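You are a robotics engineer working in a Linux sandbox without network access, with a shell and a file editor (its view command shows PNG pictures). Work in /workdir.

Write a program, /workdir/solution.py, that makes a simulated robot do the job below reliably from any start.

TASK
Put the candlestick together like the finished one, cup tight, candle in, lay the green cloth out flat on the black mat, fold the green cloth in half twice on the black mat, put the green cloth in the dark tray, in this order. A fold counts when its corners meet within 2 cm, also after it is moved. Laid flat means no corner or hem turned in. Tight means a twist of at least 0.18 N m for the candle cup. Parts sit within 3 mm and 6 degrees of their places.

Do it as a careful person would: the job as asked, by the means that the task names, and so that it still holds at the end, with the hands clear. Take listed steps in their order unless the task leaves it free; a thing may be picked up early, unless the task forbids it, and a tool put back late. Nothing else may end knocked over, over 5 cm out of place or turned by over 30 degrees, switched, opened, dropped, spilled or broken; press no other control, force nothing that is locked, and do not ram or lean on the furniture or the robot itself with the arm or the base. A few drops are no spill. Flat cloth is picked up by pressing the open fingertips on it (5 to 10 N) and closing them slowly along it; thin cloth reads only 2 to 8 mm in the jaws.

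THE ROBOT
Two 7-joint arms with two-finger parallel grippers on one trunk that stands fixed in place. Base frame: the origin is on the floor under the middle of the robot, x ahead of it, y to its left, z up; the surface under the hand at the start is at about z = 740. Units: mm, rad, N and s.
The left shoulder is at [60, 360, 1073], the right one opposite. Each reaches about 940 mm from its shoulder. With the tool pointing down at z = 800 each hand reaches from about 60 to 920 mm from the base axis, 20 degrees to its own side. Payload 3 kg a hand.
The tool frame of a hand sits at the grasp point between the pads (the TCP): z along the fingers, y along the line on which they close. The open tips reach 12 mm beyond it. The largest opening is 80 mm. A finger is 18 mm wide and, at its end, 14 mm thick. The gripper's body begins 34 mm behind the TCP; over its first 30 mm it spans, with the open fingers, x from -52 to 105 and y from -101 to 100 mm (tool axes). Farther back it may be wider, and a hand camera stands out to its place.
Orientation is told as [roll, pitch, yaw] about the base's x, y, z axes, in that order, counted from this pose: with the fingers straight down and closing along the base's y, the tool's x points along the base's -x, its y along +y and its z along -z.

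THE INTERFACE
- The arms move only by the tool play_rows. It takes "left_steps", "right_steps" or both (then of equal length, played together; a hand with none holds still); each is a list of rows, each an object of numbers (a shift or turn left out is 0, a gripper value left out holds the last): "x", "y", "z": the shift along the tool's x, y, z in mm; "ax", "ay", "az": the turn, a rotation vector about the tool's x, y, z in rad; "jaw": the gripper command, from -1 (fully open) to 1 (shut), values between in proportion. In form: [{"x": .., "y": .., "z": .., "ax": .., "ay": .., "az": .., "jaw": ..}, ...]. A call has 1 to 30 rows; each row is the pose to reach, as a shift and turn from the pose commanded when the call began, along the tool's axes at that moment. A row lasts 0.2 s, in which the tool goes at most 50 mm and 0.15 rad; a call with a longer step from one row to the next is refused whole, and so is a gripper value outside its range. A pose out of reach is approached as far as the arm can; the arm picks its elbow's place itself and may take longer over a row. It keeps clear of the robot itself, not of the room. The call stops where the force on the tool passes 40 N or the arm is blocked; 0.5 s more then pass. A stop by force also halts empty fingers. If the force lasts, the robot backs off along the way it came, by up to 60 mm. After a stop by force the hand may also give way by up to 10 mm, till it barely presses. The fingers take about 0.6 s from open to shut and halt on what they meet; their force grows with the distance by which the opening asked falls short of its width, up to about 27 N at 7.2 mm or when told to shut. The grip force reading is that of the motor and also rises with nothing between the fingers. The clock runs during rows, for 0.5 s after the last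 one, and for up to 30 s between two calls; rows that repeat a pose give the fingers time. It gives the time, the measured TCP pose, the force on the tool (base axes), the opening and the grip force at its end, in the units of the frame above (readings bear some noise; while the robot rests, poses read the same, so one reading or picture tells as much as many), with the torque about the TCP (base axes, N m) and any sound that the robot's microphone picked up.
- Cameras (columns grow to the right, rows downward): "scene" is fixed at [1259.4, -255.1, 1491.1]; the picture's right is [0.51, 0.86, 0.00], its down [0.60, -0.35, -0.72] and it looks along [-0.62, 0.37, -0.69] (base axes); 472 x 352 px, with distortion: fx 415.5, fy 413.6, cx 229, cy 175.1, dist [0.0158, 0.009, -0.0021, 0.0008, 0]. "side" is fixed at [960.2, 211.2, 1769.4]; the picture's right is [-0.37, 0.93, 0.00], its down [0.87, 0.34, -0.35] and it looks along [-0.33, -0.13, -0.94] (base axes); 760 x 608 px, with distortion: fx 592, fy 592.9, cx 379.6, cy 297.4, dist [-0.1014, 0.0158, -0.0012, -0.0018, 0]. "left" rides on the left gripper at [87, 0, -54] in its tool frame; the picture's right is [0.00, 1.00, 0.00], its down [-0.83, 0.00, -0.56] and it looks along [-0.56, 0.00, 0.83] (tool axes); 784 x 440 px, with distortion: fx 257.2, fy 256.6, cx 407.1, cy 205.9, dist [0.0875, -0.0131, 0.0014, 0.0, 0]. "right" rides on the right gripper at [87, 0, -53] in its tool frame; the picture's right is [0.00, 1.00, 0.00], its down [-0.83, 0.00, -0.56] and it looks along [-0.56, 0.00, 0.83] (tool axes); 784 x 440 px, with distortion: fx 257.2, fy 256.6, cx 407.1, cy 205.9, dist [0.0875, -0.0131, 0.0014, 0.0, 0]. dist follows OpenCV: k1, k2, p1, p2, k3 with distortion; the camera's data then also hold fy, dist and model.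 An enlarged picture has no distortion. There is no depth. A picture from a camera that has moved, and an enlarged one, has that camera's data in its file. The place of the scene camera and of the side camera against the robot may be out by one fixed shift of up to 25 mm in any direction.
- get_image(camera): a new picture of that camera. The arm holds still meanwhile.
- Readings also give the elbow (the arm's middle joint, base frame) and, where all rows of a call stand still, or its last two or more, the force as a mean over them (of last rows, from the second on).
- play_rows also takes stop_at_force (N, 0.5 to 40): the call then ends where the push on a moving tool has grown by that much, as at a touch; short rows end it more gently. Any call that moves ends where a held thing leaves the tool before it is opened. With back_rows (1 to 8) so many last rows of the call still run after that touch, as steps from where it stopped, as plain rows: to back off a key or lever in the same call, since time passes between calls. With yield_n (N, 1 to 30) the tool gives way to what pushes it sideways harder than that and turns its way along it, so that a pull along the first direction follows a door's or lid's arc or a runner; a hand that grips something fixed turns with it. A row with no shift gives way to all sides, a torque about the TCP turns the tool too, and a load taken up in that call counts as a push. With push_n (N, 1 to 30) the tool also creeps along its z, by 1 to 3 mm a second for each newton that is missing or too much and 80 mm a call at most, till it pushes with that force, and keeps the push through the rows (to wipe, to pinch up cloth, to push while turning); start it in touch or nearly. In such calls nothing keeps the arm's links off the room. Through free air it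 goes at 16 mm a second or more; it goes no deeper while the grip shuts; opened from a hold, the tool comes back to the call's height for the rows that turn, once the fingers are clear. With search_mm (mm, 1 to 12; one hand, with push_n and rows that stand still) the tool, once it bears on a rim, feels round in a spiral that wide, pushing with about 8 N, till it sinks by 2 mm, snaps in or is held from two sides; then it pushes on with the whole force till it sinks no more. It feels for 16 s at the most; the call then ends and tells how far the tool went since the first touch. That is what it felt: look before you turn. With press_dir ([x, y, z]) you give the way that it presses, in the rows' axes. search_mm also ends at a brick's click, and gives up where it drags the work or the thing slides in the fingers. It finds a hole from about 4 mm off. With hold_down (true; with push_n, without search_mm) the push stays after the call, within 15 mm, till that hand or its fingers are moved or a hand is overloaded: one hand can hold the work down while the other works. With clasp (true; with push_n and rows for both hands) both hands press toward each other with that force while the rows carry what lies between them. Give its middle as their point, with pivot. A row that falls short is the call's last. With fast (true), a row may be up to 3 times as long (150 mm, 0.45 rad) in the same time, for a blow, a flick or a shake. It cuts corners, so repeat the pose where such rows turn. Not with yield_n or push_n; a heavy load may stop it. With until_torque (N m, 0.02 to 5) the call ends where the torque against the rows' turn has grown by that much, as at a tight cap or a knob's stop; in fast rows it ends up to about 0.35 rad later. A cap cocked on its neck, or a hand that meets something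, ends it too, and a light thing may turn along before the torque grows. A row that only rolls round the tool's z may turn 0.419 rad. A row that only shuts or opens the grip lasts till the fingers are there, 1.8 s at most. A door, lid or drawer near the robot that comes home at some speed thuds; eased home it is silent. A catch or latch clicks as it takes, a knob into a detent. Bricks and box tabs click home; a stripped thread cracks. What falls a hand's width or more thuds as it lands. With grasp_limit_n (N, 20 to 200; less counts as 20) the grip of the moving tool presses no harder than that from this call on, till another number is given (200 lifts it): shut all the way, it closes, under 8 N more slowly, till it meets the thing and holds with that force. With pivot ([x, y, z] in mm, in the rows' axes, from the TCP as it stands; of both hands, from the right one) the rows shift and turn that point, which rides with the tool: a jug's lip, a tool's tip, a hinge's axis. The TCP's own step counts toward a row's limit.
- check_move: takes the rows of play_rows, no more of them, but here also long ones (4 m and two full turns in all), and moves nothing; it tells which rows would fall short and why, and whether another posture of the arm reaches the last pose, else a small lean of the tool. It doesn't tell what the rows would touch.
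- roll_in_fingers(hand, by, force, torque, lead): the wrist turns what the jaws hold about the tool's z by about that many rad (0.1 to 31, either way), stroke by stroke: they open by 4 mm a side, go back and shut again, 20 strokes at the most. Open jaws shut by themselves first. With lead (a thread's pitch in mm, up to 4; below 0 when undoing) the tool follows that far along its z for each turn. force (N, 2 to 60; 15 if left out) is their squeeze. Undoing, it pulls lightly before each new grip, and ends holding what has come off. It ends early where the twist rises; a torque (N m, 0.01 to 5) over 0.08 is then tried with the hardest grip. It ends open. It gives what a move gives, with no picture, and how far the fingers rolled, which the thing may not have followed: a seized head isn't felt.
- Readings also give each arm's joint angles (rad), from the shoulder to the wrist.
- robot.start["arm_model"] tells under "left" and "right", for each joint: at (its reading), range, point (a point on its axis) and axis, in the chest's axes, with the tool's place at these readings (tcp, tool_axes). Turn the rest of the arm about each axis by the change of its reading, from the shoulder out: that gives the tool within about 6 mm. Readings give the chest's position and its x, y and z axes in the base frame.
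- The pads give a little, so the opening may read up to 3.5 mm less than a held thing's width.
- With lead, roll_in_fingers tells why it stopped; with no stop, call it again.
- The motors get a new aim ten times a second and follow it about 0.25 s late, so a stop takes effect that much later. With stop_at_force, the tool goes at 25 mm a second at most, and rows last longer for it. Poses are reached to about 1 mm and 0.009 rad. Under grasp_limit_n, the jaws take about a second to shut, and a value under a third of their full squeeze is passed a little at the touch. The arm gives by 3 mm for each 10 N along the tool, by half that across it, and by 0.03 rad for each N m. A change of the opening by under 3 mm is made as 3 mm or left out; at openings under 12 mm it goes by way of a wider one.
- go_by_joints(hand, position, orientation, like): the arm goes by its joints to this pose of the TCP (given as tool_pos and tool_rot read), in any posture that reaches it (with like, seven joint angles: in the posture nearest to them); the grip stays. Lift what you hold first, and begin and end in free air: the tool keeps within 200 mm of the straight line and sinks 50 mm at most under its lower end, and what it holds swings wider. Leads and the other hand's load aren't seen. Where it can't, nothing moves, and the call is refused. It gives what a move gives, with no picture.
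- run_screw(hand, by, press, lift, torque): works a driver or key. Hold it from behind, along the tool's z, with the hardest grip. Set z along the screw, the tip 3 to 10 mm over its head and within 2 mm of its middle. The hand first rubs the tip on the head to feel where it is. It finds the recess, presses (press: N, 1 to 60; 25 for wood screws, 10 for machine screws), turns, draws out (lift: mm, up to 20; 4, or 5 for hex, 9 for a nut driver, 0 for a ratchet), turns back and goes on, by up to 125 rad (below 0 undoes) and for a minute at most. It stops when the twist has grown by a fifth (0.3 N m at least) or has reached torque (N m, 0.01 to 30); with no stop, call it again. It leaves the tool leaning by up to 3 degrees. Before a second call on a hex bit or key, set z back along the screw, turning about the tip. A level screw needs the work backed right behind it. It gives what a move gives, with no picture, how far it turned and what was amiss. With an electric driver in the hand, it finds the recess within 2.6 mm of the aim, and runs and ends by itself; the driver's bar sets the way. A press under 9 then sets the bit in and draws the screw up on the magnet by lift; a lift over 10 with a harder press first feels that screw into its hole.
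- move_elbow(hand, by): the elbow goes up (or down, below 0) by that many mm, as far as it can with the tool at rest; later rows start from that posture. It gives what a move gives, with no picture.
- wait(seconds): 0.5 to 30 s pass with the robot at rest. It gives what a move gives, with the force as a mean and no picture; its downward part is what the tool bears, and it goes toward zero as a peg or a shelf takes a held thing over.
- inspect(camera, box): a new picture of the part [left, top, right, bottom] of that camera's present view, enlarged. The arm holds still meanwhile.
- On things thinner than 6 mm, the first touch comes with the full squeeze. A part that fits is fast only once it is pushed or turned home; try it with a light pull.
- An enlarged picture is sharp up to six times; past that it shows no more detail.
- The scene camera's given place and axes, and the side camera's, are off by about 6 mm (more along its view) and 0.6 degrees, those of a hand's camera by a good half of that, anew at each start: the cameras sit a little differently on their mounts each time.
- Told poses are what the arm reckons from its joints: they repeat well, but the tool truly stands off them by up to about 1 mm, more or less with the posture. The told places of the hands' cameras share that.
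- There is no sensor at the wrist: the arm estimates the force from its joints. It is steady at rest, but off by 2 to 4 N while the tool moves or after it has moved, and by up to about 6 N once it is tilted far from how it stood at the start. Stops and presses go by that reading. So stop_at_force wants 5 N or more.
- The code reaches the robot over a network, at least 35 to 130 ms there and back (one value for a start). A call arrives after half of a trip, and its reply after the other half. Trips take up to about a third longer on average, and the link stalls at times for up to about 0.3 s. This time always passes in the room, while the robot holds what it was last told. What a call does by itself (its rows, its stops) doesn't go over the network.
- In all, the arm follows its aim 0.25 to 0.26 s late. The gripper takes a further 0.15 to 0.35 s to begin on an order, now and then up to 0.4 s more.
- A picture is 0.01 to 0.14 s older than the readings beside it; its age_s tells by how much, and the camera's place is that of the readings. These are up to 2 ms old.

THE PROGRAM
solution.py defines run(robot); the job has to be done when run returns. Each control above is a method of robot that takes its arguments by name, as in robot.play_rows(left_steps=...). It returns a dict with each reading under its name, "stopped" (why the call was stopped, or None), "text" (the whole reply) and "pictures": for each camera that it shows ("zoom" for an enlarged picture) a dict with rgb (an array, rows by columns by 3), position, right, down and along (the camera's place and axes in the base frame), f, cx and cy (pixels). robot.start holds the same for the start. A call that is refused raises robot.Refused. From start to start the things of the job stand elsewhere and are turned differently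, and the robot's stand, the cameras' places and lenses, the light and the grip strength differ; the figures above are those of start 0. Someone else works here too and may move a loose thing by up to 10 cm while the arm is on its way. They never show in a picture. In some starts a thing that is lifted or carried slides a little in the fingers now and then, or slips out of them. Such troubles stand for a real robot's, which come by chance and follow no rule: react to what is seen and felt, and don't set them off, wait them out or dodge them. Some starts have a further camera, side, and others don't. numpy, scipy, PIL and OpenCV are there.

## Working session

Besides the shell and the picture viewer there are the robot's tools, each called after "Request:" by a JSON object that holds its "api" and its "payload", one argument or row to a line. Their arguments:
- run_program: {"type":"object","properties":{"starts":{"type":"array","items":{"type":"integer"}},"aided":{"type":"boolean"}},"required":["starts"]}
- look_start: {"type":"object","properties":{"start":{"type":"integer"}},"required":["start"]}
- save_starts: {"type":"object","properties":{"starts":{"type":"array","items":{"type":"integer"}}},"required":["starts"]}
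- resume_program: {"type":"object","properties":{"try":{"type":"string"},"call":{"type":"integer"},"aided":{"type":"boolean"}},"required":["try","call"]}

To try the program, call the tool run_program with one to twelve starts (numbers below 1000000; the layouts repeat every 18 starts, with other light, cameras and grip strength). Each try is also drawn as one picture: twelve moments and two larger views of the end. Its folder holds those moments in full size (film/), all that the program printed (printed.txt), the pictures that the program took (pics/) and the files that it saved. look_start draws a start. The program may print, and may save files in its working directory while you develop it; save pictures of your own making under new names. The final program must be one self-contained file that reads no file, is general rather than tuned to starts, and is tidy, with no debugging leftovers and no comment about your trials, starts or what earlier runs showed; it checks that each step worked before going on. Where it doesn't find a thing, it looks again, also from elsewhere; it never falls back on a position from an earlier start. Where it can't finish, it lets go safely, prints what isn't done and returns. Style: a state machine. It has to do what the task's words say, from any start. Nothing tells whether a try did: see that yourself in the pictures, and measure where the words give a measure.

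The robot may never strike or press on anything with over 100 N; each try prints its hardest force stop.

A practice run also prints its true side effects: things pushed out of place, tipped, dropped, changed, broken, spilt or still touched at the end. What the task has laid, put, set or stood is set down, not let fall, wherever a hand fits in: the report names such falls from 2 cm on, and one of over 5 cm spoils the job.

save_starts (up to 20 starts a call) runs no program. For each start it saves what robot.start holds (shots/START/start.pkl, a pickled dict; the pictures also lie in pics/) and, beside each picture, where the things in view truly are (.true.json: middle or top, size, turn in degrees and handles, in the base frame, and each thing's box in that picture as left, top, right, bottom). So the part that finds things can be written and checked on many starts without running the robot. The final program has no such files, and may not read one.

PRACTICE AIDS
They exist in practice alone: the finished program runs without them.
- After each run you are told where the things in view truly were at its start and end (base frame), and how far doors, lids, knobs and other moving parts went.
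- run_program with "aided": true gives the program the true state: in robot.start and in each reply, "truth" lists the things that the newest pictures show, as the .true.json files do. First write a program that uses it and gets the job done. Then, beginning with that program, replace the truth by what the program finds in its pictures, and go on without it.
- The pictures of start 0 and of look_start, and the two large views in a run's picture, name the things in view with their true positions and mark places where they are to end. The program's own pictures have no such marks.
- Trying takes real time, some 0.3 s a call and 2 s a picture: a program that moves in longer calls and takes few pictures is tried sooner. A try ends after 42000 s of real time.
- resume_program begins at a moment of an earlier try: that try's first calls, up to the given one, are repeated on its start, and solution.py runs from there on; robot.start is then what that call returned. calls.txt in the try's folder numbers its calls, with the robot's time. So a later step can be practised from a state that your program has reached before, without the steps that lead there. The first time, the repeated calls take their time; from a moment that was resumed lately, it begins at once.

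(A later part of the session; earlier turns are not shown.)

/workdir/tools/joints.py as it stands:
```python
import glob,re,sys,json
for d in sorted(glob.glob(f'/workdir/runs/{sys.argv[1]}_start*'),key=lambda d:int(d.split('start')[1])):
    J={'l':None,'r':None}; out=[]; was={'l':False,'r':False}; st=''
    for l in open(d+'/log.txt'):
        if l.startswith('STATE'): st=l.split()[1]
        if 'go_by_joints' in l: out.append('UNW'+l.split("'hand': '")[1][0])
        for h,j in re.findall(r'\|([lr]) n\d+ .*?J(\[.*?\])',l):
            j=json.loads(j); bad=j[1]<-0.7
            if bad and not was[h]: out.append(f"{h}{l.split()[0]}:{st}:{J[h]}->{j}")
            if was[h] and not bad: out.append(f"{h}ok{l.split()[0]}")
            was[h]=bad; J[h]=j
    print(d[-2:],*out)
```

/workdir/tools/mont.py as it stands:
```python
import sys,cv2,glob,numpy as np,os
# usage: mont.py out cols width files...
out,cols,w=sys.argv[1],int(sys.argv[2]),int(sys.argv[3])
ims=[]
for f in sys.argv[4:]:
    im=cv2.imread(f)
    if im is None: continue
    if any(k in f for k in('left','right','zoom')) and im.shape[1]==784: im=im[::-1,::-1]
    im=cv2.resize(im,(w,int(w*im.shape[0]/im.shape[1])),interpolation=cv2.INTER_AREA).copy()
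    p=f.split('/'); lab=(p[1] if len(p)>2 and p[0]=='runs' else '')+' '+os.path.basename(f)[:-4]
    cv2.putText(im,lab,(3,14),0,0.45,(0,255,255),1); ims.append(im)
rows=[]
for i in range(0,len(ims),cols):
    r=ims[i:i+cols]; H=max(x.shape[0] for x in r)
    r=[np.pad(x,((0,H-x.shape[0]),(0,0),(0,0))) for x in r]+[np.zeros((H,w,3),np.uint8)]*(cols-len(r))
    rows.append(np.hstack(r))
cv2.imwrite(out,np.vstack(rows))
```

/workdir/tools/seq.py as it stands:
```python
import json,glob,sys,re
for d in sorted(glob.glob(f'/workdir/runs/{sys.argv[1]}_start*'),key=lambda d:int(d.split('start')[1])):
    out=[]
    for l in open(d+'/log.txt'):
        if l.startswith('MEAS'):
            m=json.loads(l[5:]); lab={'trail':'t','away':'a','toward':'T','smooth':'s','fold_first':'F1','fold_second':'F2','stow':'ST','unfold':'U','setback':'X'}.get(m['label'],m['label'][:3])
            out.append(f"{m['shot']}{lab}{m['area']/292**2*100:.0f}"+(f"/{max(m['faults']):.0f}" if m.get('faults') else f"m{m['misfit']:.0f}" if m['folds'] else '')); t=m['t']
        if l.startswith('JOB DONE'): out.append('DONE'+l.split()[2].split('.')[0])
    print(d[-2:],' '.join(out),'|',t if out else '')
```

Request:
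{"api": "run_program", "payload": {
  "starts": [91,93,72,74,75,76,77,78,79,80,81,82],
  "aided": true
}}

```text
start 91: the program ran to its end; ended at 453 s after 217 calls; force stops 0; side effects: none; picture: runs/050_start91/film.png
truly, at the start (base frame, mm): candlestick foot middle [778.0, -172.0, 810.0], turned -103.0 degrees; brass ball middle [650.0, -143.0, 753.0], turned -101.0 degrees; brass stem middle [687.0, -215.0, 765.0], turned -78.0 degrees; brass collar middle [905.0, -157.0, 748.0], turned -72.0 degrees; drip pan middle [618.0, -212.0, 748.0], turned -103.0 degrees; red candle middle [770.0, -260.0, 790.0], turned -84.0 degrees; candle cup middle [784.0, -311.0, 758.0], turned -156.0 degrees; green cloth middle [759.0, 109.0, 764.0], its own corners [[753.0, 122.0, 743.0], [726.0, 14.0, 744.0], [723.0, 123.0, 762.0], [767.0, 234.0, 743.0]], 20% lying open; black mat top [760.0, 90.0, 742.0], turned -90.0 degrees; dark tray top [755.0, 400.0, 745.0], turned -90.0 degrees; mallet rest middle [700.0, -382.0, 768.0], turned -90.0 degrees; mallet rest middle [700.0, -438.0, 768.0], turned -90.0 degrees; gong post middle [850.0, -382.0, 857.0], turned -90.0 degrees; red crest middle [772.0, -410.0, 771.0], turned -90.0 degrees; gong post middle [850.0, -438.0, 857.0], turned -90.0 degrees; drilled parts block middle [775.0, -410.0, 751.0], turned -90.0 degrees
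truly, at the end (base frame, mm): candlestick foot middle [611.0, -346.0, 810.0], turned -102.0 degrees; brass ball middle [650.0, -143.0, 753.0], turned -101.0 degrees; brass stem middle [687.0, -215.0, 765.0], turned -78.0 degrees; brass collar middle [905.0, -157.0, 748.0], turned -72.0 degrees; drip pan middle [618.0, -212.0, 748.0], turned -103.0 degrees; red candle middle [770.0, -260.0, 790.0], turned -84.0 degrees; candle cup middle [784.0, -311.0, 758.0], turned -156.0 degrees; green cloth middle [820.0, 100.0, 750.0], its own corners [[881.0, -86.0, 757.0], [679.0, 80.0, 743.0], [893.0, 227.0, 761.0], [879.0, 185.0, 743.0]], 56% lying open; black mat top [760.0, 90.0, 742.0], turned -90.0 degrees; dark tray top [755.0, 400.0, 745.0], turned -90.0 degrees; dark tray middle [755.0, 400.0, 752.0], turned -90.0 degrees; folded blue t-shirt middle [728.0, 657.0, 771.0], turned -89.0 degrees; folded blue t-shirt middle [727.0, 660.0, 750.0], turned -91.0 degrees
Not done as asked: lay the green cloth out flat; fold the green cloth twice; put the green cloth in the dark tray.

start 93: the program ran to its end; ended at 508 s after 250 calls; force stops 0; side effects: none; picture: runs/050_start93/film.png
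truly, at the start (base frame, mm): candlestick foot middle [750.0, -54.0, 810.0], turned -89.0 degrees; brass ball middle [649.0, -52.0, 753.0], turned -109.0 degrees; brass stem middle [724.0, -202.0, 765.0], turned -60.0 degrees; brass collar middle [846.0, -50.0, 748.0], turned -106.0 degrees; drip pan middle [632.0, -158.0, 748.0], turned -112.0 degrees; red candle middle [894.0, -56.0, 790.0], turned -68.0 degrees; candle cup middle [754.0, -147.0, 758.0], turned -166.0 degrees; green cloth middle [759.0, 209.0, 764.0], its own corners [[753.0, 222.0, 743.0], [726.0, 115.0, 744.0], [723.0, 223.0, 762.0], [767.0, 334.0, 743.0]], 20% lying open; black mat top [760.0, 190.0, 742.0], turned -90.0 degrees; dark tray top [755.0, 500.0, 745.0], turned -90.0 degrees; mallet rest middle [700.0, -282.0, 768.0], turned -90.0 degrees; mallet rest middle [700.0, -338.0, 768.0], turned -90.0 degrees; red crest middle [772.0, -310.0, 771.0], turned -90.0 degrees; gong post middle [850.0, -282.0, 857.0], turned -90.0 degrees; drilled parts block middle [775.0, -310.0, 751.0], turned -90.0 degrees; gong post middle [850.0, -338.0, 857.0], turned -90.0 degrees
truly, at the end (base frame, mm): candlestick foot middle [612.0, -246.0, 810.0], turned -89.0 degrees; brass ball middle [649.0, -52.0, 753.0], turned -109.0 degrees; brass stem middle [724.0, -202.0, 765.0], turned -60.0 degrees; brass collar middle [846.0, -50.0, 748.0], turned -106.0 degrees; drip pan middle [632.0, -158.0, 748.0], turned -112.0 degrees; red candle middle [894.0, -56.0, 790.0], turned -68.0 degrees; candle cup middle [754.0, -147.0, 758.0], turned -166.0 degrees; green cloth middle [675.0, 174.0, 747.0], its own corners [[601.0, 37.0, 752.0], [671.0, 48.0, 743.0], [691.0, 327.0, 743.0], [595.0, 287.0,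 743.0]], 40% lying open; black mat top [760.0, 190.0, 742.0], turned -90.0 degrees; dark tray top [755.0, 500.0, 745.0], turned -90.0 degrees; dark tray middle [755.0, 500.0, 752.0], turned -90.0 degrees; folded blue t-shirt middle [728.0, 757.0, 771.0], turned -89.0 degrees; folded blue t-shirt middle [726.0, 760.0, 750.0], turned -91.0 degrees
Not done as asked: lay the green cloth out flat; fold the green cloth twice; put the green cloth in the dark tray.

start 72: the program ran to its end; ended at 502 s after 250 calls; force stops 0; side effects: none; picture: runs/050_start72/film.png
truly, at the start (base frame, mm): candlestick foot middle [786.0, -171.0, 810.0], turned -88.0 degrees; brass ball middle [637.0, -140.0, 753.0], turned -65.0 degrees; brass stem middle [710.0, -231.0, 765.0], turned -103.0 degrees; brass collar middle [877.0, -162.0, 748.0], turned -92.0 degrees; drip pan middle [631.0, -229.0, 748.0], turned -99.0 degrees; red candle middle [869.0, -250.0, 790.0], turned -60.0 degrees; candle cup middle [701.0, -284.0, 758.0], turned 167.0 degrees; green cloth middle [759.0, 109.0, 764.0], its own corners [[753.0, 122.0, 743.0], [726.0, 14.0, 744.0], [723.0, 123.0, 762.0], [767.0, 234.0, 743.0]], 20% lying open; black mat top [760.0, 90.0, 742.0], turned -90.0 degrees; dark tray top [755.0, 400.0, 745.0], turned -90.0 degrees; dark tray middle [755.0, 400.0, 752.0], turned -90.0 degrees; brass finial middle [655.0, -815.0, 759.0], turned 180.0 degrees; gong beam middle [686.0, -625.0, 749.0], turned -90.0 degrees
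truly, at the end (base frame, mm): candlestick foot middle [612.0, -345.0, 810.0], turned -84.0 degrees; brass ball middle [637.0, -140.0, 753.0], turned -65.0 degrees; brass stem middle [710.0, -231.0, 765.0], turned -103.0 degrees; brass collar middle [877.0, -162.0, 748.0], turned -92.0 degrees; drip pan middle [631.0, -229.0, 748.0], turned -99.0 degrees; red candle middle [869.0, -250.0, 790.0], turned -60.0 degrees; candle cup middle [701.0, -284.0, 758.0], turned 167.0 degrees; green cloth middle [760.0, 85.0, 744.0], its own corners [[628.0, 240.0, 743.0], [621.0, -28.0, 757.0], [891.0, -71.0, 757.0], [901.0, 215.0, 765.0]], 95% lying open; black mat top [760.0, 90.0, 742.0], turned -90.0 degrees; dark tray top [755.0, 400.0, 745.0], turned -90.0 degrees; dark tray middle [755.0, 400.0, 752.0], turned -90.0 degrees; folded blue t-shirt middle [728.0, 657.0, 771.0], turned -89.0 degrees; folded blue t-shirt middle [727.0, 660.0, 750.0], turned -91.0 degrees
Not done as asked: lay the green cloth out flat; fold the green cloth twice; put the green cloth in the dark tray.

start 74: the program ran to its end; ended at 508 s after 252 calls; force stops 0; side effects: none; picture: runs/050_start74/film.png
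truly, at the start (base frame, mm): candlestick foot middle [761.0, -153.0, 810.0], turned -91.0 degrees; brass ball middle [630.0, -135.0, 753.0], turned -76.0 degrees; brass stem middle [751.0, -244.0, 765.0], turned -60.0 degrees; brass collar middle [903.0, -137.0, 748.0], turned -90.0 degrees; drip pan middle [645.0, -264.0, 748.0], turned -109.0 degrees; red candle middle [841.0, -257.0, 790.0], turned -95.0 degrees; candle cup middle [920.0, -277.0, 758.0], turned -178.0 degrees; green cloth middle [759.0, 109.0, 764.0], its own corners [[753.0, 122.0, 743.0], [726.0, 15.0, 744.0], [723.0, 123.0, 762.0], [767.0, 234.0, 743.0]], 20% lying open; black mat top [760.0, 90.0, 742.0], turned -90.0 degrees; dark tray top [755.0, 400.0, 745.0], turned -90.0 degrees; dark tray middle [755.0, 400.0, 752.0], turned -90.0 degrees; mallet rest middle [700.0, -382.0, 768.0], turned -90.0 degrees; mallet rest middle [700.0, -438.0, 768.0], turned -90.0 degrees; gong post middle [850.0, -382.0, 857.0], turned -90.0 degrees; red crest middle [772.0, -410.0, 771.0], turned -90.0 degrees; gong post middle [850.0, -438.0, 857.0], turned -90.0 degrees
truly, at the end (base frame, mm): candlestick foot middle [613.0, -345.0, 810.0], turned -91.0 degrees; brass ball middle [630.0, -135.0, 753.0], turned -76.0 degrees; brass stem middle [751.0, -244.0, 765.0], turned -60.0 degrees; brass collar middle [903.0, -137.0, 748.0], turned -90.0 degrees; drip pan middle [645.0, -264.0, 748.0], turned -109.0 degrees; red candle middle [841.0, -257.0, 790.0], turned -95.0 degrees; candle cup middle [920.0, -277.0, 758.0], turned -178.0 degrees; green cloth middle [768.0, 103.0, 752.0], its own corners [[818.0, 255.0, 743.0], [731.0, 99.0, 759.0], [656.0, 17.0, 749.0], [641.0, 62.0, 743.0]], 39%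 lying open; black mat top [760.0, 90.0, 742.0], turned -90.0 degrees; dark tray top [755.0, 400.0, 745.0], turned -90.0 degrees; dark tray middle [755.0, 400.0, 752.0], turned -90.0 degrees; folded blue t-shirt middle [728.0, 657.0, 771.0], turned -89.0 degrees; folded blue t-shirt middle [726.0, 660.0, 750.0], turned -91.0 degrees
SPREAD: the fingers closed on nothing
FOLD_SECOND: forced
Not done as asked: lay the green cloth out flat; fold the green cloth twice; put the green cloth in the dark tray.

start 75: the program ran to its end; ended at 474 s after 233 calls; force stops 0; side effects: none; picture: runs/050_start75/film.png
truly, at the start (base frame, mm): candlestick foot middle [750.0, -54.0, 810.0], turned -89.0 degrees; brass ball middle [649.0, -52.0, 753.0], turned -109.0 degrees; brass stem middle [724.0, -203.0, 765.0], turned -60.0 degrees; brass collar middle [846.0, -50.0, 748.0], turned -106.0 degrees; drip pan middle [632.0, -159.0, 748.0], turned -112.0 degrees; red candle middle [894.0, -57.0, 790.0], turned -68.0 degrees; candle cup middle [754.0, -148.0, 758.0], turned -166.0 degrees; green cloth middle [759.0, 209.0, 764.0], its own corners [[753.0, 222.0, 743.0], [726.0, 114.0, 744.0], [723.0, 223.0, 762.0], [767.0, 334.0, 743.0]], 20% lying open; black mat top [760.0, 190.0, 742.0], turned -90.0 degrees; dark tray top [755.0, 500.0, 745.0], turned -90.0 degrees; mallet rest middle [700.0, -282.0, 768.0], turned -90.0 degrees; gong post middle [850.0, -282.0, 857.0], turned -90.0 degrees; mallet rest middle [700.0, -338.0, 768.0], turned -90.0 degrees; red crest middle [772.0, -310.0, 771.0], turned -90.0 degrees; gong post middle [850.0, -338.0, 857.0], turned -90.0 degrees; drilled parts block middle [775.0, -310.0, 751.0], turned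 -90.0 degrees
truly, at the end (base frame, mm): candlestick foot middle [611.0, -245.0, 810.0], turned -89.0 degrees; brass ball middle [649.0, -52.0, 753.0], turned -109.0 degrees; brass stem middle [724.0, -203.0, 765.0], turned -60.0 degrees; brass collar middle [846.0, -50.0, 748.0], turned -106.0 degrees; drip pan middle [632.0, -159.0, 748.0], turned -112.0 degrees; red candle middle [894.0, -57.0, 790.0], turned -68.0 degrees; candle cup middle [754.0, -148.0, 758.0], turned -166.0 degrees; green cloth middle [746.0, 177.0, 745.0], its own corners [[617.0, 30.0, 743.0], [890.0, 31.0, 753.0], [883.0, 321.0, 743.0], [618.0, 323.0, 743.0]], 92% lying open; black mat top [760.0, 190.0, 742.0], turned -90.0 degrees; dark tray top [755.0, 500.0, 745.0], turned -90.0 degrees; dark tray middle [755.0, 500.0, 752.0], turned -90.0 degrees; folded blue t-shirt middle [728.0, 757.0, 771.0], turned -89.0 degrees; folded blue t-shirt middle [727.0, 760.0, 750.0], turned -91.0 degrees
FOLD_SECOND: the left hand has not got both layers cleanly
Not done as asked: lay the green cloth out flat; fold the green cloth twice; put the green cloth in the dark tray.

start 76: the program ran to its end; ended at 500 s after 240 calls; force stops 0; side effects: none; picture: runs/050_start76/film.png
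truly, at the start (base frame, mm): candlestick foot middle [802.0, -175.0, 810.0], turned -93.0 degrees; brass ball middle [597.0, -134.0, 753.0], turned -108.0 degrees; brass stem middle [730.0, -310.0, 765.0], turned -113.0 degrees; brass collar middle [882.0, -125.0, 748.0], turned -80.0 degrees; drip pan middle [675.0, -161.0, 748.0], turned -59.0 degrees; red candle middle [907.0, -193.0, 790.0], turned -119.0 degrees; candle cup middle [805.0, -271.0, 758.0], turned -169.0 degrees; green cloth middle [759.0, 109.0, 764.0], its own corners [[753.0, 122.0, 743.0], [726.0, 14.0, 744.0], [723.0, 123.0, 762.0], [767.0, 234.0, 743.0]], 20% lying open; black mat top [760.0, 90.0, 742.0], turned -90.0 degrees; dark tray top [755.0, 400.0, 745.0], turned -90.0 degrees; mallet rest middle [700.0, -382.0, 768.0], turned -90.0 degrees; mallet rest middle [700.0, -438.0, 768.0], turned -90.0 degrees; gong post middle [850.0, -382.0, 857.0], turned -90.0 degrees; red crest middle [772.0, -410.0, 771.0], turned -90.0 degrees; drilled parts block middle [775.0, -410.0, 751.0], turned -90.0 degrees; gong post middle [850.0, -438.0, 857.0], turned -90.0 degrees
truly, at the end (base frame, mm): candlestick foot middle [612.0, -346.0, 810.0], turned -94.0 degrees; brass ball middle [597.0, -134.0, 753.0], turned -108.0 degrees; brass stem middle [730.0, -310.0, 765.0], turned -113.0 degrees; brass collar middle [882.0, -125.0, 748.0], turned -80.0 degrees; drip pan middle [675.0, -161.0, 748.0], turned -59.0 degrees; red candle middle [907.0, -193.0, 790.0], turned -119.0 degrees; candle cup middle [805.0, -271.0, 758.0], turned -169.0 degrees; green cloth middle [826.0, 54.0, 747.0], its own corners [[892.0, -68.0, 762.0], [943.0, -56.0, 759.0], [894.0, 227.0, 758.0], [670.0, 78.0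, 747.0]], 62% lying open; black mat top [760.0, 90.0, 742.0], turned -90.0 degrees; dark tray top [755.0, 400.0, 745.0], turned -90.0 degrees; dark tray middle [755.0, 400.0, 752.0], turned -90.0 degrees; folded blue t-shirt middle [728.0, 657.0, 771.0], turned -89.0 degrees; folded blue t-shirt middle [727.0, 660.0, 750.0], turned -91.0 degrees
Not done as asked: lay the green cloth out flat; fold the green cloth twice; put the green cloth in the dark tray.

start 77: the program ran to its end; ended at 501 s after 242 calls; force stops 0; side effects: none; picture: runs/050_start77/film.png
truly, at the start (base frame, mm): candlestick foot middle [792.0, -161.0, 810.0], turned -88.0 degrees; brass ball middle [597.0, -129.0, 753.0], turned -91.0 degrees; brass stem middle [745.0, -264.0, 765.0], turned -63.0 degrees; brass collar middle [886.0, -165.0, 748.0], turned -97.0 degrees; drip pan middle [641.0, -238.0, 748.0], turned -123.0 degrees; red candle middle [935.0, -218.0, 790.0], turned -104.0 degrees; candle cup middle [819.0, -266.0, 758.0], turned -153.0 degrees; green cloth middle [759.0, 109.0, 764.0], its own corners [[753.0, 122.0, 743.0], [726.0, 15.0, 744.0], [723.0, 123.0, 762.0], [767.0, 234.0, 743.0]], 20% lying open; black mat top [760.0, 90.0, 742.0], turned -90.0 degrees; dark tray top [755.0, 400.0, 745.0], turned -90.0 degrees; gong post middle [850.0, -382.0, 857.0], turned -90.0 degrees; mallet rest middle [700.0, -382.0, 768.0], turned -90.0 degrees; gong post middle [850.0, -438.0, 857.0], turned -90.0 degrees; mallet rest middle [700.0, -438.0, 768.0], turned -90.0 degrees; red crest middle [772.0, -410.0, 771.0], turned -90.0 degrees; drilled parts block middle [775.0, -410.0, 751.0], turned -90.0 degrees
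truly, at the end (base frame, mm): candlestick foot middle [613.0, -346.0, 810.0], turned -85.0 degrees; brass ball middle [597.0, -129.0, 753.0], turned -91.0 degrees; brass stem middle [745.0, -264.0, 765.0], turned -63.0 degrees; brass collar middle [886.0, -165.0, 748.0], turned -97.0 degrees; drip pan middle [641.0, -238.0, 748.0], turned -123.0 degrees; red candle middle [935.0, -218.0, 790.0], turned -104.0 degrees; candle cup middle [819.0, -266.0, 758.0], turned -153.0 degrees; green cloth middle [754.0, 59.0, 744.0], its own corners [[604.0, -85.0, 743.0], [610.0, 198.0, 743.0], [896.0, 202.0, 757.0], [856.0, -66.0, 769.0]], 94% lying open; black mat top [760.0, 90.0, 742.0], turned -90.0 degrees; dark tray top [755.0, 400.0, 745.0], turned -90.0 degrees; dark tray middle [755.0, 400.0, 752.0], turned -90.0 degrees; folded blue t-shirt middle [728.0, 657.0, 771.0], turned -89.0 degrees; folded blue t-shirt middle [726.0, 660.0, 750.0], turned -91.0 degrees
FOLD_SECOND: forced
Not done as asked: lay the green cloth out flat; fold the green cloth twice; put the green cloth in the dark tray.

start 78: the program ran to its end; ended at 498 s after 243 calls; force stops 0; side effects: none; picture: runs/050_start78/film.png
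truly, at the start (base frame, mm): candlestick foot middle [776.0, -167.0, 810.0], turned -98.0 degrees; brass ball middle [605.0, -139.0, 753.0], turned -121.0 degrees; brass stem middle [718.0, -300.0, 765.0], turned -96.0 degrees; brass collar middle [921.0, -166.0, 748.0], turned -104.0 degrees; drip pan middle [635.0, -209.0, 748.0], turned -96.0 degrees; red candle middle [770.0, -255.0, 790.0], turned -113.0 degrees; candle cup middle [700.0, -254.0, 758.0], turned -177.0 degrees; green cloth middle [759.0, 109.0, 764.0], its own corners [[753.0, 122.0, 743.0], [726.0, 14.0, 744.0], [723.0, 123.0, 762.0], [767.0, 234.0, 743.0]], 20% lying open; black mat top [760.0, 90.0, 742.0], turned -90.0 degrees; dark tray top [755.0, 400.0, 745.0], turned -90.0 degrees; dark tray middle [755.0, 400.0, 752.0], turned -90.0 degrees; mallet rest middle [700.0, -382.0, 768.0], turned -90.0 degrees; mallet rest middle [700.0, -438.0, 768.0], turned -90.0 degrees; gong post middle [850.0, -382.0, 857.0], turned -90.0 degrees; red crest middle [772.0, -410.0, 771.0], turned -90.0 degrees; drilled parts block middle [775.0, -410.0, 751.0], turned -90.0 degrees
truly, at the end (base frame, mm): candlestick foot middle [614.0, -346.0, 810.0], turned -99.0 degrees; brass ball middle [605.0, -139.0, 753.0], turned -121.0 degrees; brass stem middle [718.0, -300.0, 765.0], turned -96.0 degrees; brass collar middle [921.0, -166.0, 748.0], turned -104.0 degrees; drip pan middle [635.0, -209.0, 748.0], turned -96.0 degrees; red candle middle [770.0, -255.0, 790.0], turned -113.0 degrees; candle cup middle [700.0, -254.0, 758.0], turned -177.0 degrees; green cloth middle [669.0, 85.0, 745.0], its own corners [[605.0, -64.0, 743.0], [601.0, -60.0, 744.0], [605.0, 228.0, 764.0], [600.0, 230.0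, 743.0]], 50% lying open; black mat top [760.0, 90.0, 742.0], turned -90.0 degrees; dark tray top [755.0, 400.0, 745.0], turned -90.0 degrees; mallet rest middle [700.0, -382.0, 768.0], turned -90.0 degrees; mallet rest middle [700.0, -438.0, 768.0], turned -90.0 degrees; red crest middle [772.0, -410.0, 771.0], turned -90.0 degrees; gong post middle [850.0, -382.0, 857.0], turned -90.0 degrees; gong post middle [850.0, -438.0, 857.0], turned -90.0 degrees; drilled parts block middle [775.0, -410.0, 751.0], turned -90.0 degrees
SPREAD: the fingers closed on nothing
Not done as asked: fold the green cloth twice; put the green cloth in the dark tray.

start 79: the program ran to its end; ended at 542 s after 249 calls; force stops 0; side effects: none; picture: runs/050_start79/film.png
truly, at the start (base frame, mm): candlestick foot middle [788.0, -171.0, 810.0], turned -104.0 degrees; brass ball middle [604.0, -146.0, 753.0], turned -73.0 degrees; brass stem middle [658.0, -173.0, 765.0], turned -86.0 degrees; brass collar middle [881.0, -145.0, 748.0], turned -109.0 degrees; drip pan middle [611.0, -259.0, 748.0], turned -108.0 degrees; red candle middle [929.0, -175.0, 790.0], turned -50.0 degrees; candle cup middle [768.0, -292.0, 758.0], turned -173.0 degrees; green cloth middle [759.0, 109.0, 764.0], its own corners [[753.0, 122.0, 743.0], [726.0, 14.0, 744.0], [723.0, 123.0, 762.0], [767.0, 234.0, 743.0]], 20% lying open; black mat top [760.0, 90.0, 742.0], turned -90.0 degrees; dark tray top [755.0, 400.0, 745.0], turned -90.0 degrees; mallet rest middle [700.0, -382.0, 768.0], turned -90.0 degrees; mallet rest middle [700.0, -438.0, 768.0], turned -90.0 degrees; red crest middle [772.0, -410.0, 771.0], turned -90.0 degrees; gong post middle [850.0, -382.0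, 857.0], turned -90.0 degrees; drilled parts block middle [775.0, -410.0, 751.0], turned -90.0 degrees; gong post middle [850.0, -438.0, 857.0], turned -90.0 degrees
truly, at the end (base frame, mm): candlestick foot middle [611.0, -345.0, 810.0], turned -101.0 degrees; brass ball middle [604.0, -146.0, 753.0], turned -73.0 degrees; brass stem middle [658.0, -173.0, 765.0], turned -86.0 degrees; brass collar middle [881.0, -145.0, 748.0], turned -109.0 degrees; drip pan middle [611.0, -259.0, 748.0], turned -108.0 degrees; red candle middle [929.0, -175.0, 790.0], turned -50.0 degrees; candle cup middle [768.0, -292.0, 758.0], turned -173.0 degrees; green cloth middle [706.0, 53.0, 749.0], its own corners [[679.0, 216.0, 743.0], [592.0, -36.0, 749.0], [635.0, -82.0, 745.0], [799.0, 105.0, 758.0]], 47% lying open; black mat top [760.0, 90.0, 742.0], turned -90.0 degrees; dark tray top [755.0, 400.0, 745.0], turned -90.0 degrees; dark tray middle [755.0, 400.0, 752.0], turned -90.0 degrees; folded blue t-shirt middle [728.0, 657.0, 771.0], turned -89.0 degrees; folded blue t-shirt middle [727.0, 660.0, 750.0], turned -91.0 degrees
Not done as asked: lay the green cloth out flat; fold the green cloth twice; put the green cloth in the dark tray.

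start 80: the program ran to its end; ended at 490 s after 239 calls; force stops 0; side effects: none; picture: runs/050_start80/film.png
truly, at the start (base frame, mm): candlestick foot middle [783.0, -178.0, 810.0], turned -88.0 degrees; brass ball middle [670.0, -135.0, 753.0], turned -76.0 degrees; brass stem middle [682.0, -235.0, 765.0], turned -89.0 degrees; brass collar middle [867.0, -145.0, 748.0], turned -85.0 degrees; drip pan middle [607.0, -235.0, 748.0], turned -105.0 degrees; red candle middle [861.0, -258.0, 790.0], turned -101.0 degrees; candle cup middle [692.0, -297.0, 758.0], turned -163.0 degrees; green cloth middle [759.0, 109.0, 764.0], its own corners [[753.0, 122.0, 743.0], [726.0, 14.0, 744.0], [723.0, 123.0, 762.0], [767.0, 234.0, 743.0]], 20% lying open; black mat top [760.0, 90.0, 742.0], turned -90.0 degrees; dark tray top [755.0, 400.0, 745.0], turned -90.0 degrees; mallet rest middle [700.0, -382.0, 768.0], turned -90.0 degrees; dark tray middle [755.0, 400.0, 752.0], turned -90.0 degrees; mallet rest middle [700.0, -438.0, 768.0], turned -90.0 degrees; gong post middle [850.0, -382.0, 857.0], turned -90.0 degrees; red crest middle [772.0, -410.0, 771.0], turned -90.0 degrees; gong post middle [850.0, -438.0, 857.0], turned -90.0 degrees
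truly, at the end (base frame, mm): candlestick foot middle [612.0, -346.0, 810.0], turned -88.0 degrees; brass ball middle [670.0, -135.0, 753.0], turned -76.0 degrees; brass stem middle [682.0, -235.0, 765.0], turned -89.0 degrees; brass collar middle [867.0, -145.0, 748.0], turned -85.0 degrees; drip pan middle [607.0, -235.0, 748.0], turned -105.0 degrees; red candle middle [861.0, -258.0, 790.0], turned -101.0 degrees; candle cup middle [692.0, -297.0, 758.0], turned -163.0 degrees; green cloth middle [683.0, 82.0, 748.0], its own corners [[620.0, -51.0, 744.0], [633.0, -60.0, 743.0], [627.0, 224.0, 746.0], [625.0, 218.0, 746.0]], 44% lying open; black mat top [760.0, 90.0, 742.0], turned -90.0 degrees; dark tray top [755.0, 400.0, 745.0], turned -90.0 degrees; mallet rest middle [700.0, -382.0, 768.0], turned -90.0 degrees; mallet rest middle [700.0, -438.0, 768.0], turned -90.0 degrees; red crest middle [772.0, -410.0, 771.0], turned -90.0 degrees; gong post middle [850.0, -382.0, 857.0], turned -90.0 degrees; gong post middle [850.0, -438.0, 857.0], turned -90.0 degrees; drilled parts block middle [775.0, -410.0, 751.0], turned -90.0 degrees
FOLD_SECOND: the right hand has not got both layers cleanly
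Not done as asked: fold the green cloth twice; put the green cloth in the dark tray.

start 81: the program ran to its end; ended at 535 s after 260 calls; force stops 0; side effects: none; picture: runs/050_start81/film.png
truly, at the start (base frame, mm): candlestick foot middle [794.0, -160.0, 810.0], turned -96.0 degrees; brass ball middle [637.0, -141.0, 753.0], turned -94.0 degrees; brass stem middle [701.0, -277.0, 765.0], turned -103.0 degrees; brass collar middle [916.0, -131.0, 748.0], turned -125.0 degrees; drip pan middle [655.0, -218.0, 748.0], turned -83.0 degrees; red candle middle [854.0, -245.0, 790.0], turned -60.0 degrees; candle cup middle [791.0, -248.0, 758.0], turned 146.0 degrees; green cloth middle [759.0, 109.0, 764.0], its own corners [[753.0, 122.0, 743.0], [726.0, 15.0, 744.0], [723.0, 123.0, 762.0], [767.0, 234.0, 743.0]], 20% lying open; black mat top [760.0, 90.0, 742.0], turned -90.0 degrees; dark tray top [755.0, 400.0, 745.0], turned -90.0 degrees; mallet rest middle [700.0, -382.0, 768.0], turned -90.0 degrees; mallet rest middle [700.0, -438.0, 768.0], turned -90.0 degrees; gong post middle [850.0, -382.0, 857.0], turned -90.0 degrees; red crest middle [772.0, -410.0, 771.0], turned -90.0 degrees; gong post middle [850.0, -438.0, 857.0], turned -90.0 degrees; drilled parts block middle [775.0, -410.0, 751.0], turned -90.0 degrees
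truly, at the end (base frame, mm): candlestick foot middle [820.0, -177.0, 810.0], turned -89.0 degrees; brass ball middle [637.0, -141.0, 753.0], turned -94.0 degrees; brass stem middle [701.0, -277.0, 765.0], turned -103.0 degrees; brass collar middle [916.0, -131.0, 748.0], turned -125.0 degrees; drip pan middle [655.0, -218.0, 748.0], turned -83.0 degrees; red candle middle [854.0, -245.0, 790.0], turned -60.0 degrees; candle cup middle [791.0, -248.0, 758.0], turned 146.0 degrees; green cloth middle [754.0, 84.0, 744.0], its own corners [[887.0, -62.0, 758.0], [610.0, -60.0, 743.0], [611.0, 233.0, 750.0], [900.0, 224.0, 755.0]], 96% lying open; black mat top [760.0, 90.0, 742.0], turned -90.0 degrees; dark tray top [755.0, 400.0, 745.0], turned -90.0 degrees; dark tray middle [755.0, 400.0, 752.0], turned -90.0 degrees; folded blue t-shirt middle [728.0, 657.0, 771.0], turned -89.0 degrees; folded blue t-shirt middle [726.0, 660.0, 750.0], turned -91.0 degrees
FOLD_SECOND: the left hand has not got both layers cleanly
Not done as asked: lay the green cloth out flat; fold the green cloth twice; put the green cloth in the dark tray.

start 82: the program ran to its end; ended at 495 s after 240 calls; force stops 0; side effects: none; picture: runs/050_start82/film.png
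truly, at the start (base frame, mm): candlestick foot middle [795.0, -171.0, 810.0], turned -98.0 degrees; brass ball middle [695.0, -154.0, 753.0], turned -121.0 degrees; brass stem middle [716.0, -270.0, 765.0], turned -54.0 degrees; brass collar middle [907.0, -149.0, 748.0], turned -98.0 degrees; drip pan middle [631.0, -263.0, 748.0], turned -104.0 degrees; red candle middle [909.0, -249.0, 790.0], turned -89.0 degrees; candle cup middle [810.0, -291.0, 758.0], turned 163.0 degrees; green cloth middle [759.0, 109.0, 764.0], its own corners [[753.0, 122.0, 743.0], [726.0, 14.0, 744.0], [723.0, 123.0, 762.0], [767.0, 234.0, 743.0]], 20% lying open; black mat top [760.0, 90.0, 742.0], turned -90.0 degrees; dark tray top [755.0, 400.0, 745.0], turned -90.0 degrees; mallet rest middle [700.0, -382.0, 768.0], turned -90.0 degrees; mallet rest middle [700.0, -438.0, 768.0], turned -90.0 degrees
truly, at the end (base frame, mm): candlestick foot middle [612.0, -346.0, 810.0], turned -99.0 degrees; brass ball middle [695.0, -154.0, 753.0], turned -121.0 degrees; brass stem middle [716.0, -270.0, 765.0], turned -54.0 degrees; brass collar middle [907.0, -149.0, 748.0], turned -98.0 degrees; drip pan middle [631.0, -263.0, 748.0], turned -104.0 degrees; red candle middle [909.0, -249.0, 790.0], turned -89.0 degrees; candle cup middle [810.0, -291.0, 758.0], turned 163.0 degrees; green cloth middle [751.0, 77.0, 744.0], its own corners [[903.0, -65.0, 743.0], [612.0, -71.0, 743.0], [603.0, 223.0, 743.0], [886.0, 227.0, 757.0]], 98% lying open; black mat top [760.0, 90.0, 742.0], turned -90.0 degrees; dark tray top [755.0, 400.0, 745.0], turned -90.0 degrees; dark tray middle [755.0, 400.0, 752.0], turned -90.0 degrees; folded blue t-shirt middle [728.0, 657.0, 771.0], turned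 -89.0 degrees
FOLD_SECOND: forced
Not done as asked: fold the green cloth twice; put the green cloth in the dark tray.
```

```bash
cd /workdir; python tools/seq.py 050 | cut -c1-420; python tools/joints.py 050; grep -H "LAYERS\|SETBACK\|FORCED" runs/050_start*/log.txt | sed 's/runs.050_start//; s/.log.txt//' | cut -c1-150
```

```text
72 120 2t35 3T75 4a84 5T98/12 6s99/8 7F152m11 8U51 9a52 10a84 11T96/35 12a99/20 | 501.8
74 120 2t32 3T47 4X48 5a53 6T99/12 7s101/5 8F151m6 9X40m88 10U32 11a47 12t41 | 507.9
75 120 2t33 3T55 4a102/5 5a86 6T101/10 7s102/5 8F151m5 9X47m43 10X48m43 11U85 12a86 13T97/22 | 474.3
76 120 2t35 3T71 4a98/17 5s98/16 6T97/15 7s98/7 8F150m10 9U37 10a51 11T53 12a63 | 499.4
77 120 2t31 3a75 4T99/14 5s100/6 6F151m7 7X40m91 8U34 9a60 10T97/24 11s98/24 12a97/26 | 500.5
78 120 2t40 3a41 4a49 5a36 6t41 7a60 8X59 9a76 10T100/12 11s101/4 12F151m6 | 498.0
79 120 2t35 3T45 4a75 5a84 6t41 7a58 8T95/31 9a99/12 10s100/8 11F152m10 12U49 | 541.3
80 120 2t35 3T49 4a68 5T98/14 6s99/13 7a101/24 8T98/13 9s99/12 10F151m9 11X45m61 12X45m61 | 490.1
81 120 2t41 3T51 4a99/11 5s99/12 6T99/12 7s100/11 8F151m8 9X48m39 10X48m39 11U40 12a52 13T52 14a100/14 | 534.6
82 120 2t31 3a95/50 4T100/18 5s101/10 6F152m10 7X40m94 8U50 9a50 10a95/31 11T102/6 | 494.7
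91 120 2t28 3a48 4a97/51 5T97/48 6a100/10 7s100/10 8F151m8 9U52 10a52 11a58 | 452.9
93 120 2t27 3a82 4T97/26 5s101/12 6a101/6 7a86 8T95/42 9a99/12 10s99/11 11F153m19 12U43 | 508.0
72
74 UNWl UNWl UNWr
75
76
77 UNWl
78 UNWl
79 l#125:spread:[-0.72, -0.26, 0.6]->[2.86, -1.26, -1.62] UNWl lok#129 UNWl
80 UNWl
81
82 UNWl UNWl
91
93 UNWr UNWr
74:SETBACK spread the fingers closed on nothing 
74:LAYERS left 4.7
74:LAYERS right 5.4
74:SETBACK fold_second forced 
75:LAYERS left 3.6
75:SETBACK fold_second the left hand has not got both layers cleanly 
77:LAYERS left 4.5
77:LAYERS right 4.5
77:SETBACK fold_second forced 
78:SETBACK spread the fingers closed on nothing 
80:LAYERS left 4.7
80:LAYERS right 2.7
80:SETBACK fold_second the right hand has not got both layers cleanly 
81:LAYERS left 2.9
81:SETBACK fold_second the left hand has not got both layers cleanly 
82:LAYERS left 5.4
82:LAYERS right 6.6
82:SETBACK fold_second forced 
91:FORCED UNFOLD
```

```bash
cd /workdir; for k in 72 76 91 93 79 75 81; do echo == $k; awk '/^STATE unfold/{p=1} p&&/^STATE judge/{exit} p' runs/050_start$k/log.txt | grep -v "^  #\|PEEK" | cut -c1-220; done; ls runs/050_start72/snap* runs/050_start76/snap* runs/050_start91/snap*
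```

```text
== 72
STATE unfold t 282.3 rt 1914
> pinch
> close_on 25.0
closed {'left': (2.2, 24.8), 'right': (4.2, 7.3)}
pinched {'left': (2.2, array([646.9, 199.7]), array([1., 0.]), -1.6), 'right': (4.2, array([649.5, -26.4]), array([1., 0.]), 1.6)}
> stretch 659.2465181866926 216.0
span 227
== 76
STATE unfold t 321.0 rt 2089
> pinch
> close_on 25.0
closed {'left': (3.6, 23.7), 'right': (3.4, 23.9)}
pinched {'left': (3.6, array([650.7, 197. ]), array([ 1., -0.]), -1.6), 'right': (3.4, array([652.1, -17.5]), array([1. , 0.1]), 1.6)}
> stretch 659.6784507283586 216.0
span 211
== 91
STATE unfold t 322.6 rt 2280
> pinch
> close_on 25.0
closed {'left': (4.8, 7.8), 'right': (2.2, 27.0)}
pinched {'left': (4.8, array([649.1, 189.5]), array([1., 0.]), -1.6), 'right': (2.2, array([647.8, -25.9]), array([1. , 0.1]), 1.6)}
> stretch 660.0384676223788 216.0
span 211
== 93
STATE unfold t 467.8 rt 2862
> pinch
> close_on 25.0
closed {'left': (4.8, 8.8), 'right': (3.8, 7.2)}
pinched {'left': (4.8, array([651.4, 298.4]), array([1., 0.]), -1.5), 'right': (3.8, array([649.3,  82.2]), array([1. , 0.1]), 1.7)}
> stretch 660.572461679141 216.0
span 216
== 79
STATE unfold t 494.5 rt 3117
> pinch
> close_on 25.0
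closed {'left': (2.2, 25.2), 'right': (3.6, 6.4)}
pinched {'left': (2.2, array([647. , 194.7]), array([ 1. , -0.1]), -1.6), 'right': (3.6, array([646.9, -23.8]), array([ 1. , -0.1]), 1.5)}
> stretch 659.6443285991277 216.0
span 221
== 75
STATE unfold t 355.8 rt 2384
> pinch
> close_on 25.0
closed {'left': (2.0, 32.5), 'right': (2.0, 32.1)}
pinched {'left': (2.0, array([667.2, 285.6]), array([ 1. , -0.1]), -1.7), 'right': (2.0, array([665.7,  83.8]), array([1. , 0.1]), 1.7)}
> stretch 660.365164761287 216.0
span 216
== 81
STATE unfold t 364.7 rt 2204
> pinch
> close_on 25.0
closed {'left': (3.1, 20.9), 'right': (4.3, 2.3)}
pinched {'left': (3.1, array([660.9, 184.2]), array([ 1. , -0.2]), -1.7), 'right': (4.3, array([658.2, -19.9]), array([1. , 0.1]), 1.7)}
> stretch 658.721746184874 216.0
span 212
runs/050_start72/snap_001.png
runs/050_start72/snap_002.png
runs/050_start72/snap_003.png
runs/050_start72/snap_004.png
runs/050_start72/snap_005.png
runs/050_start76/snap_001.png
runs/050_start76/snap_002.png
runs/050_start76/snap_003.png
runs/050_start76/snap_004.png
runs/050_start76/snap_005.png
runs/050_start91/snap_001.png
runs/050_start91/snap_002.png
runs/050_start91/snap_003.png
runs/050_start91/snap_004.png
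runs/050_start91/snap_005.png
```

```bash
cd /workdir; python tools/mont.py /tmp/m.png 5 300 runs/050_start72/snap_00[1-5].png runs/050_start76/snap_00[1-5].png runs/050_start82/snap_00[1-5].png
```

```text
(no output)
```

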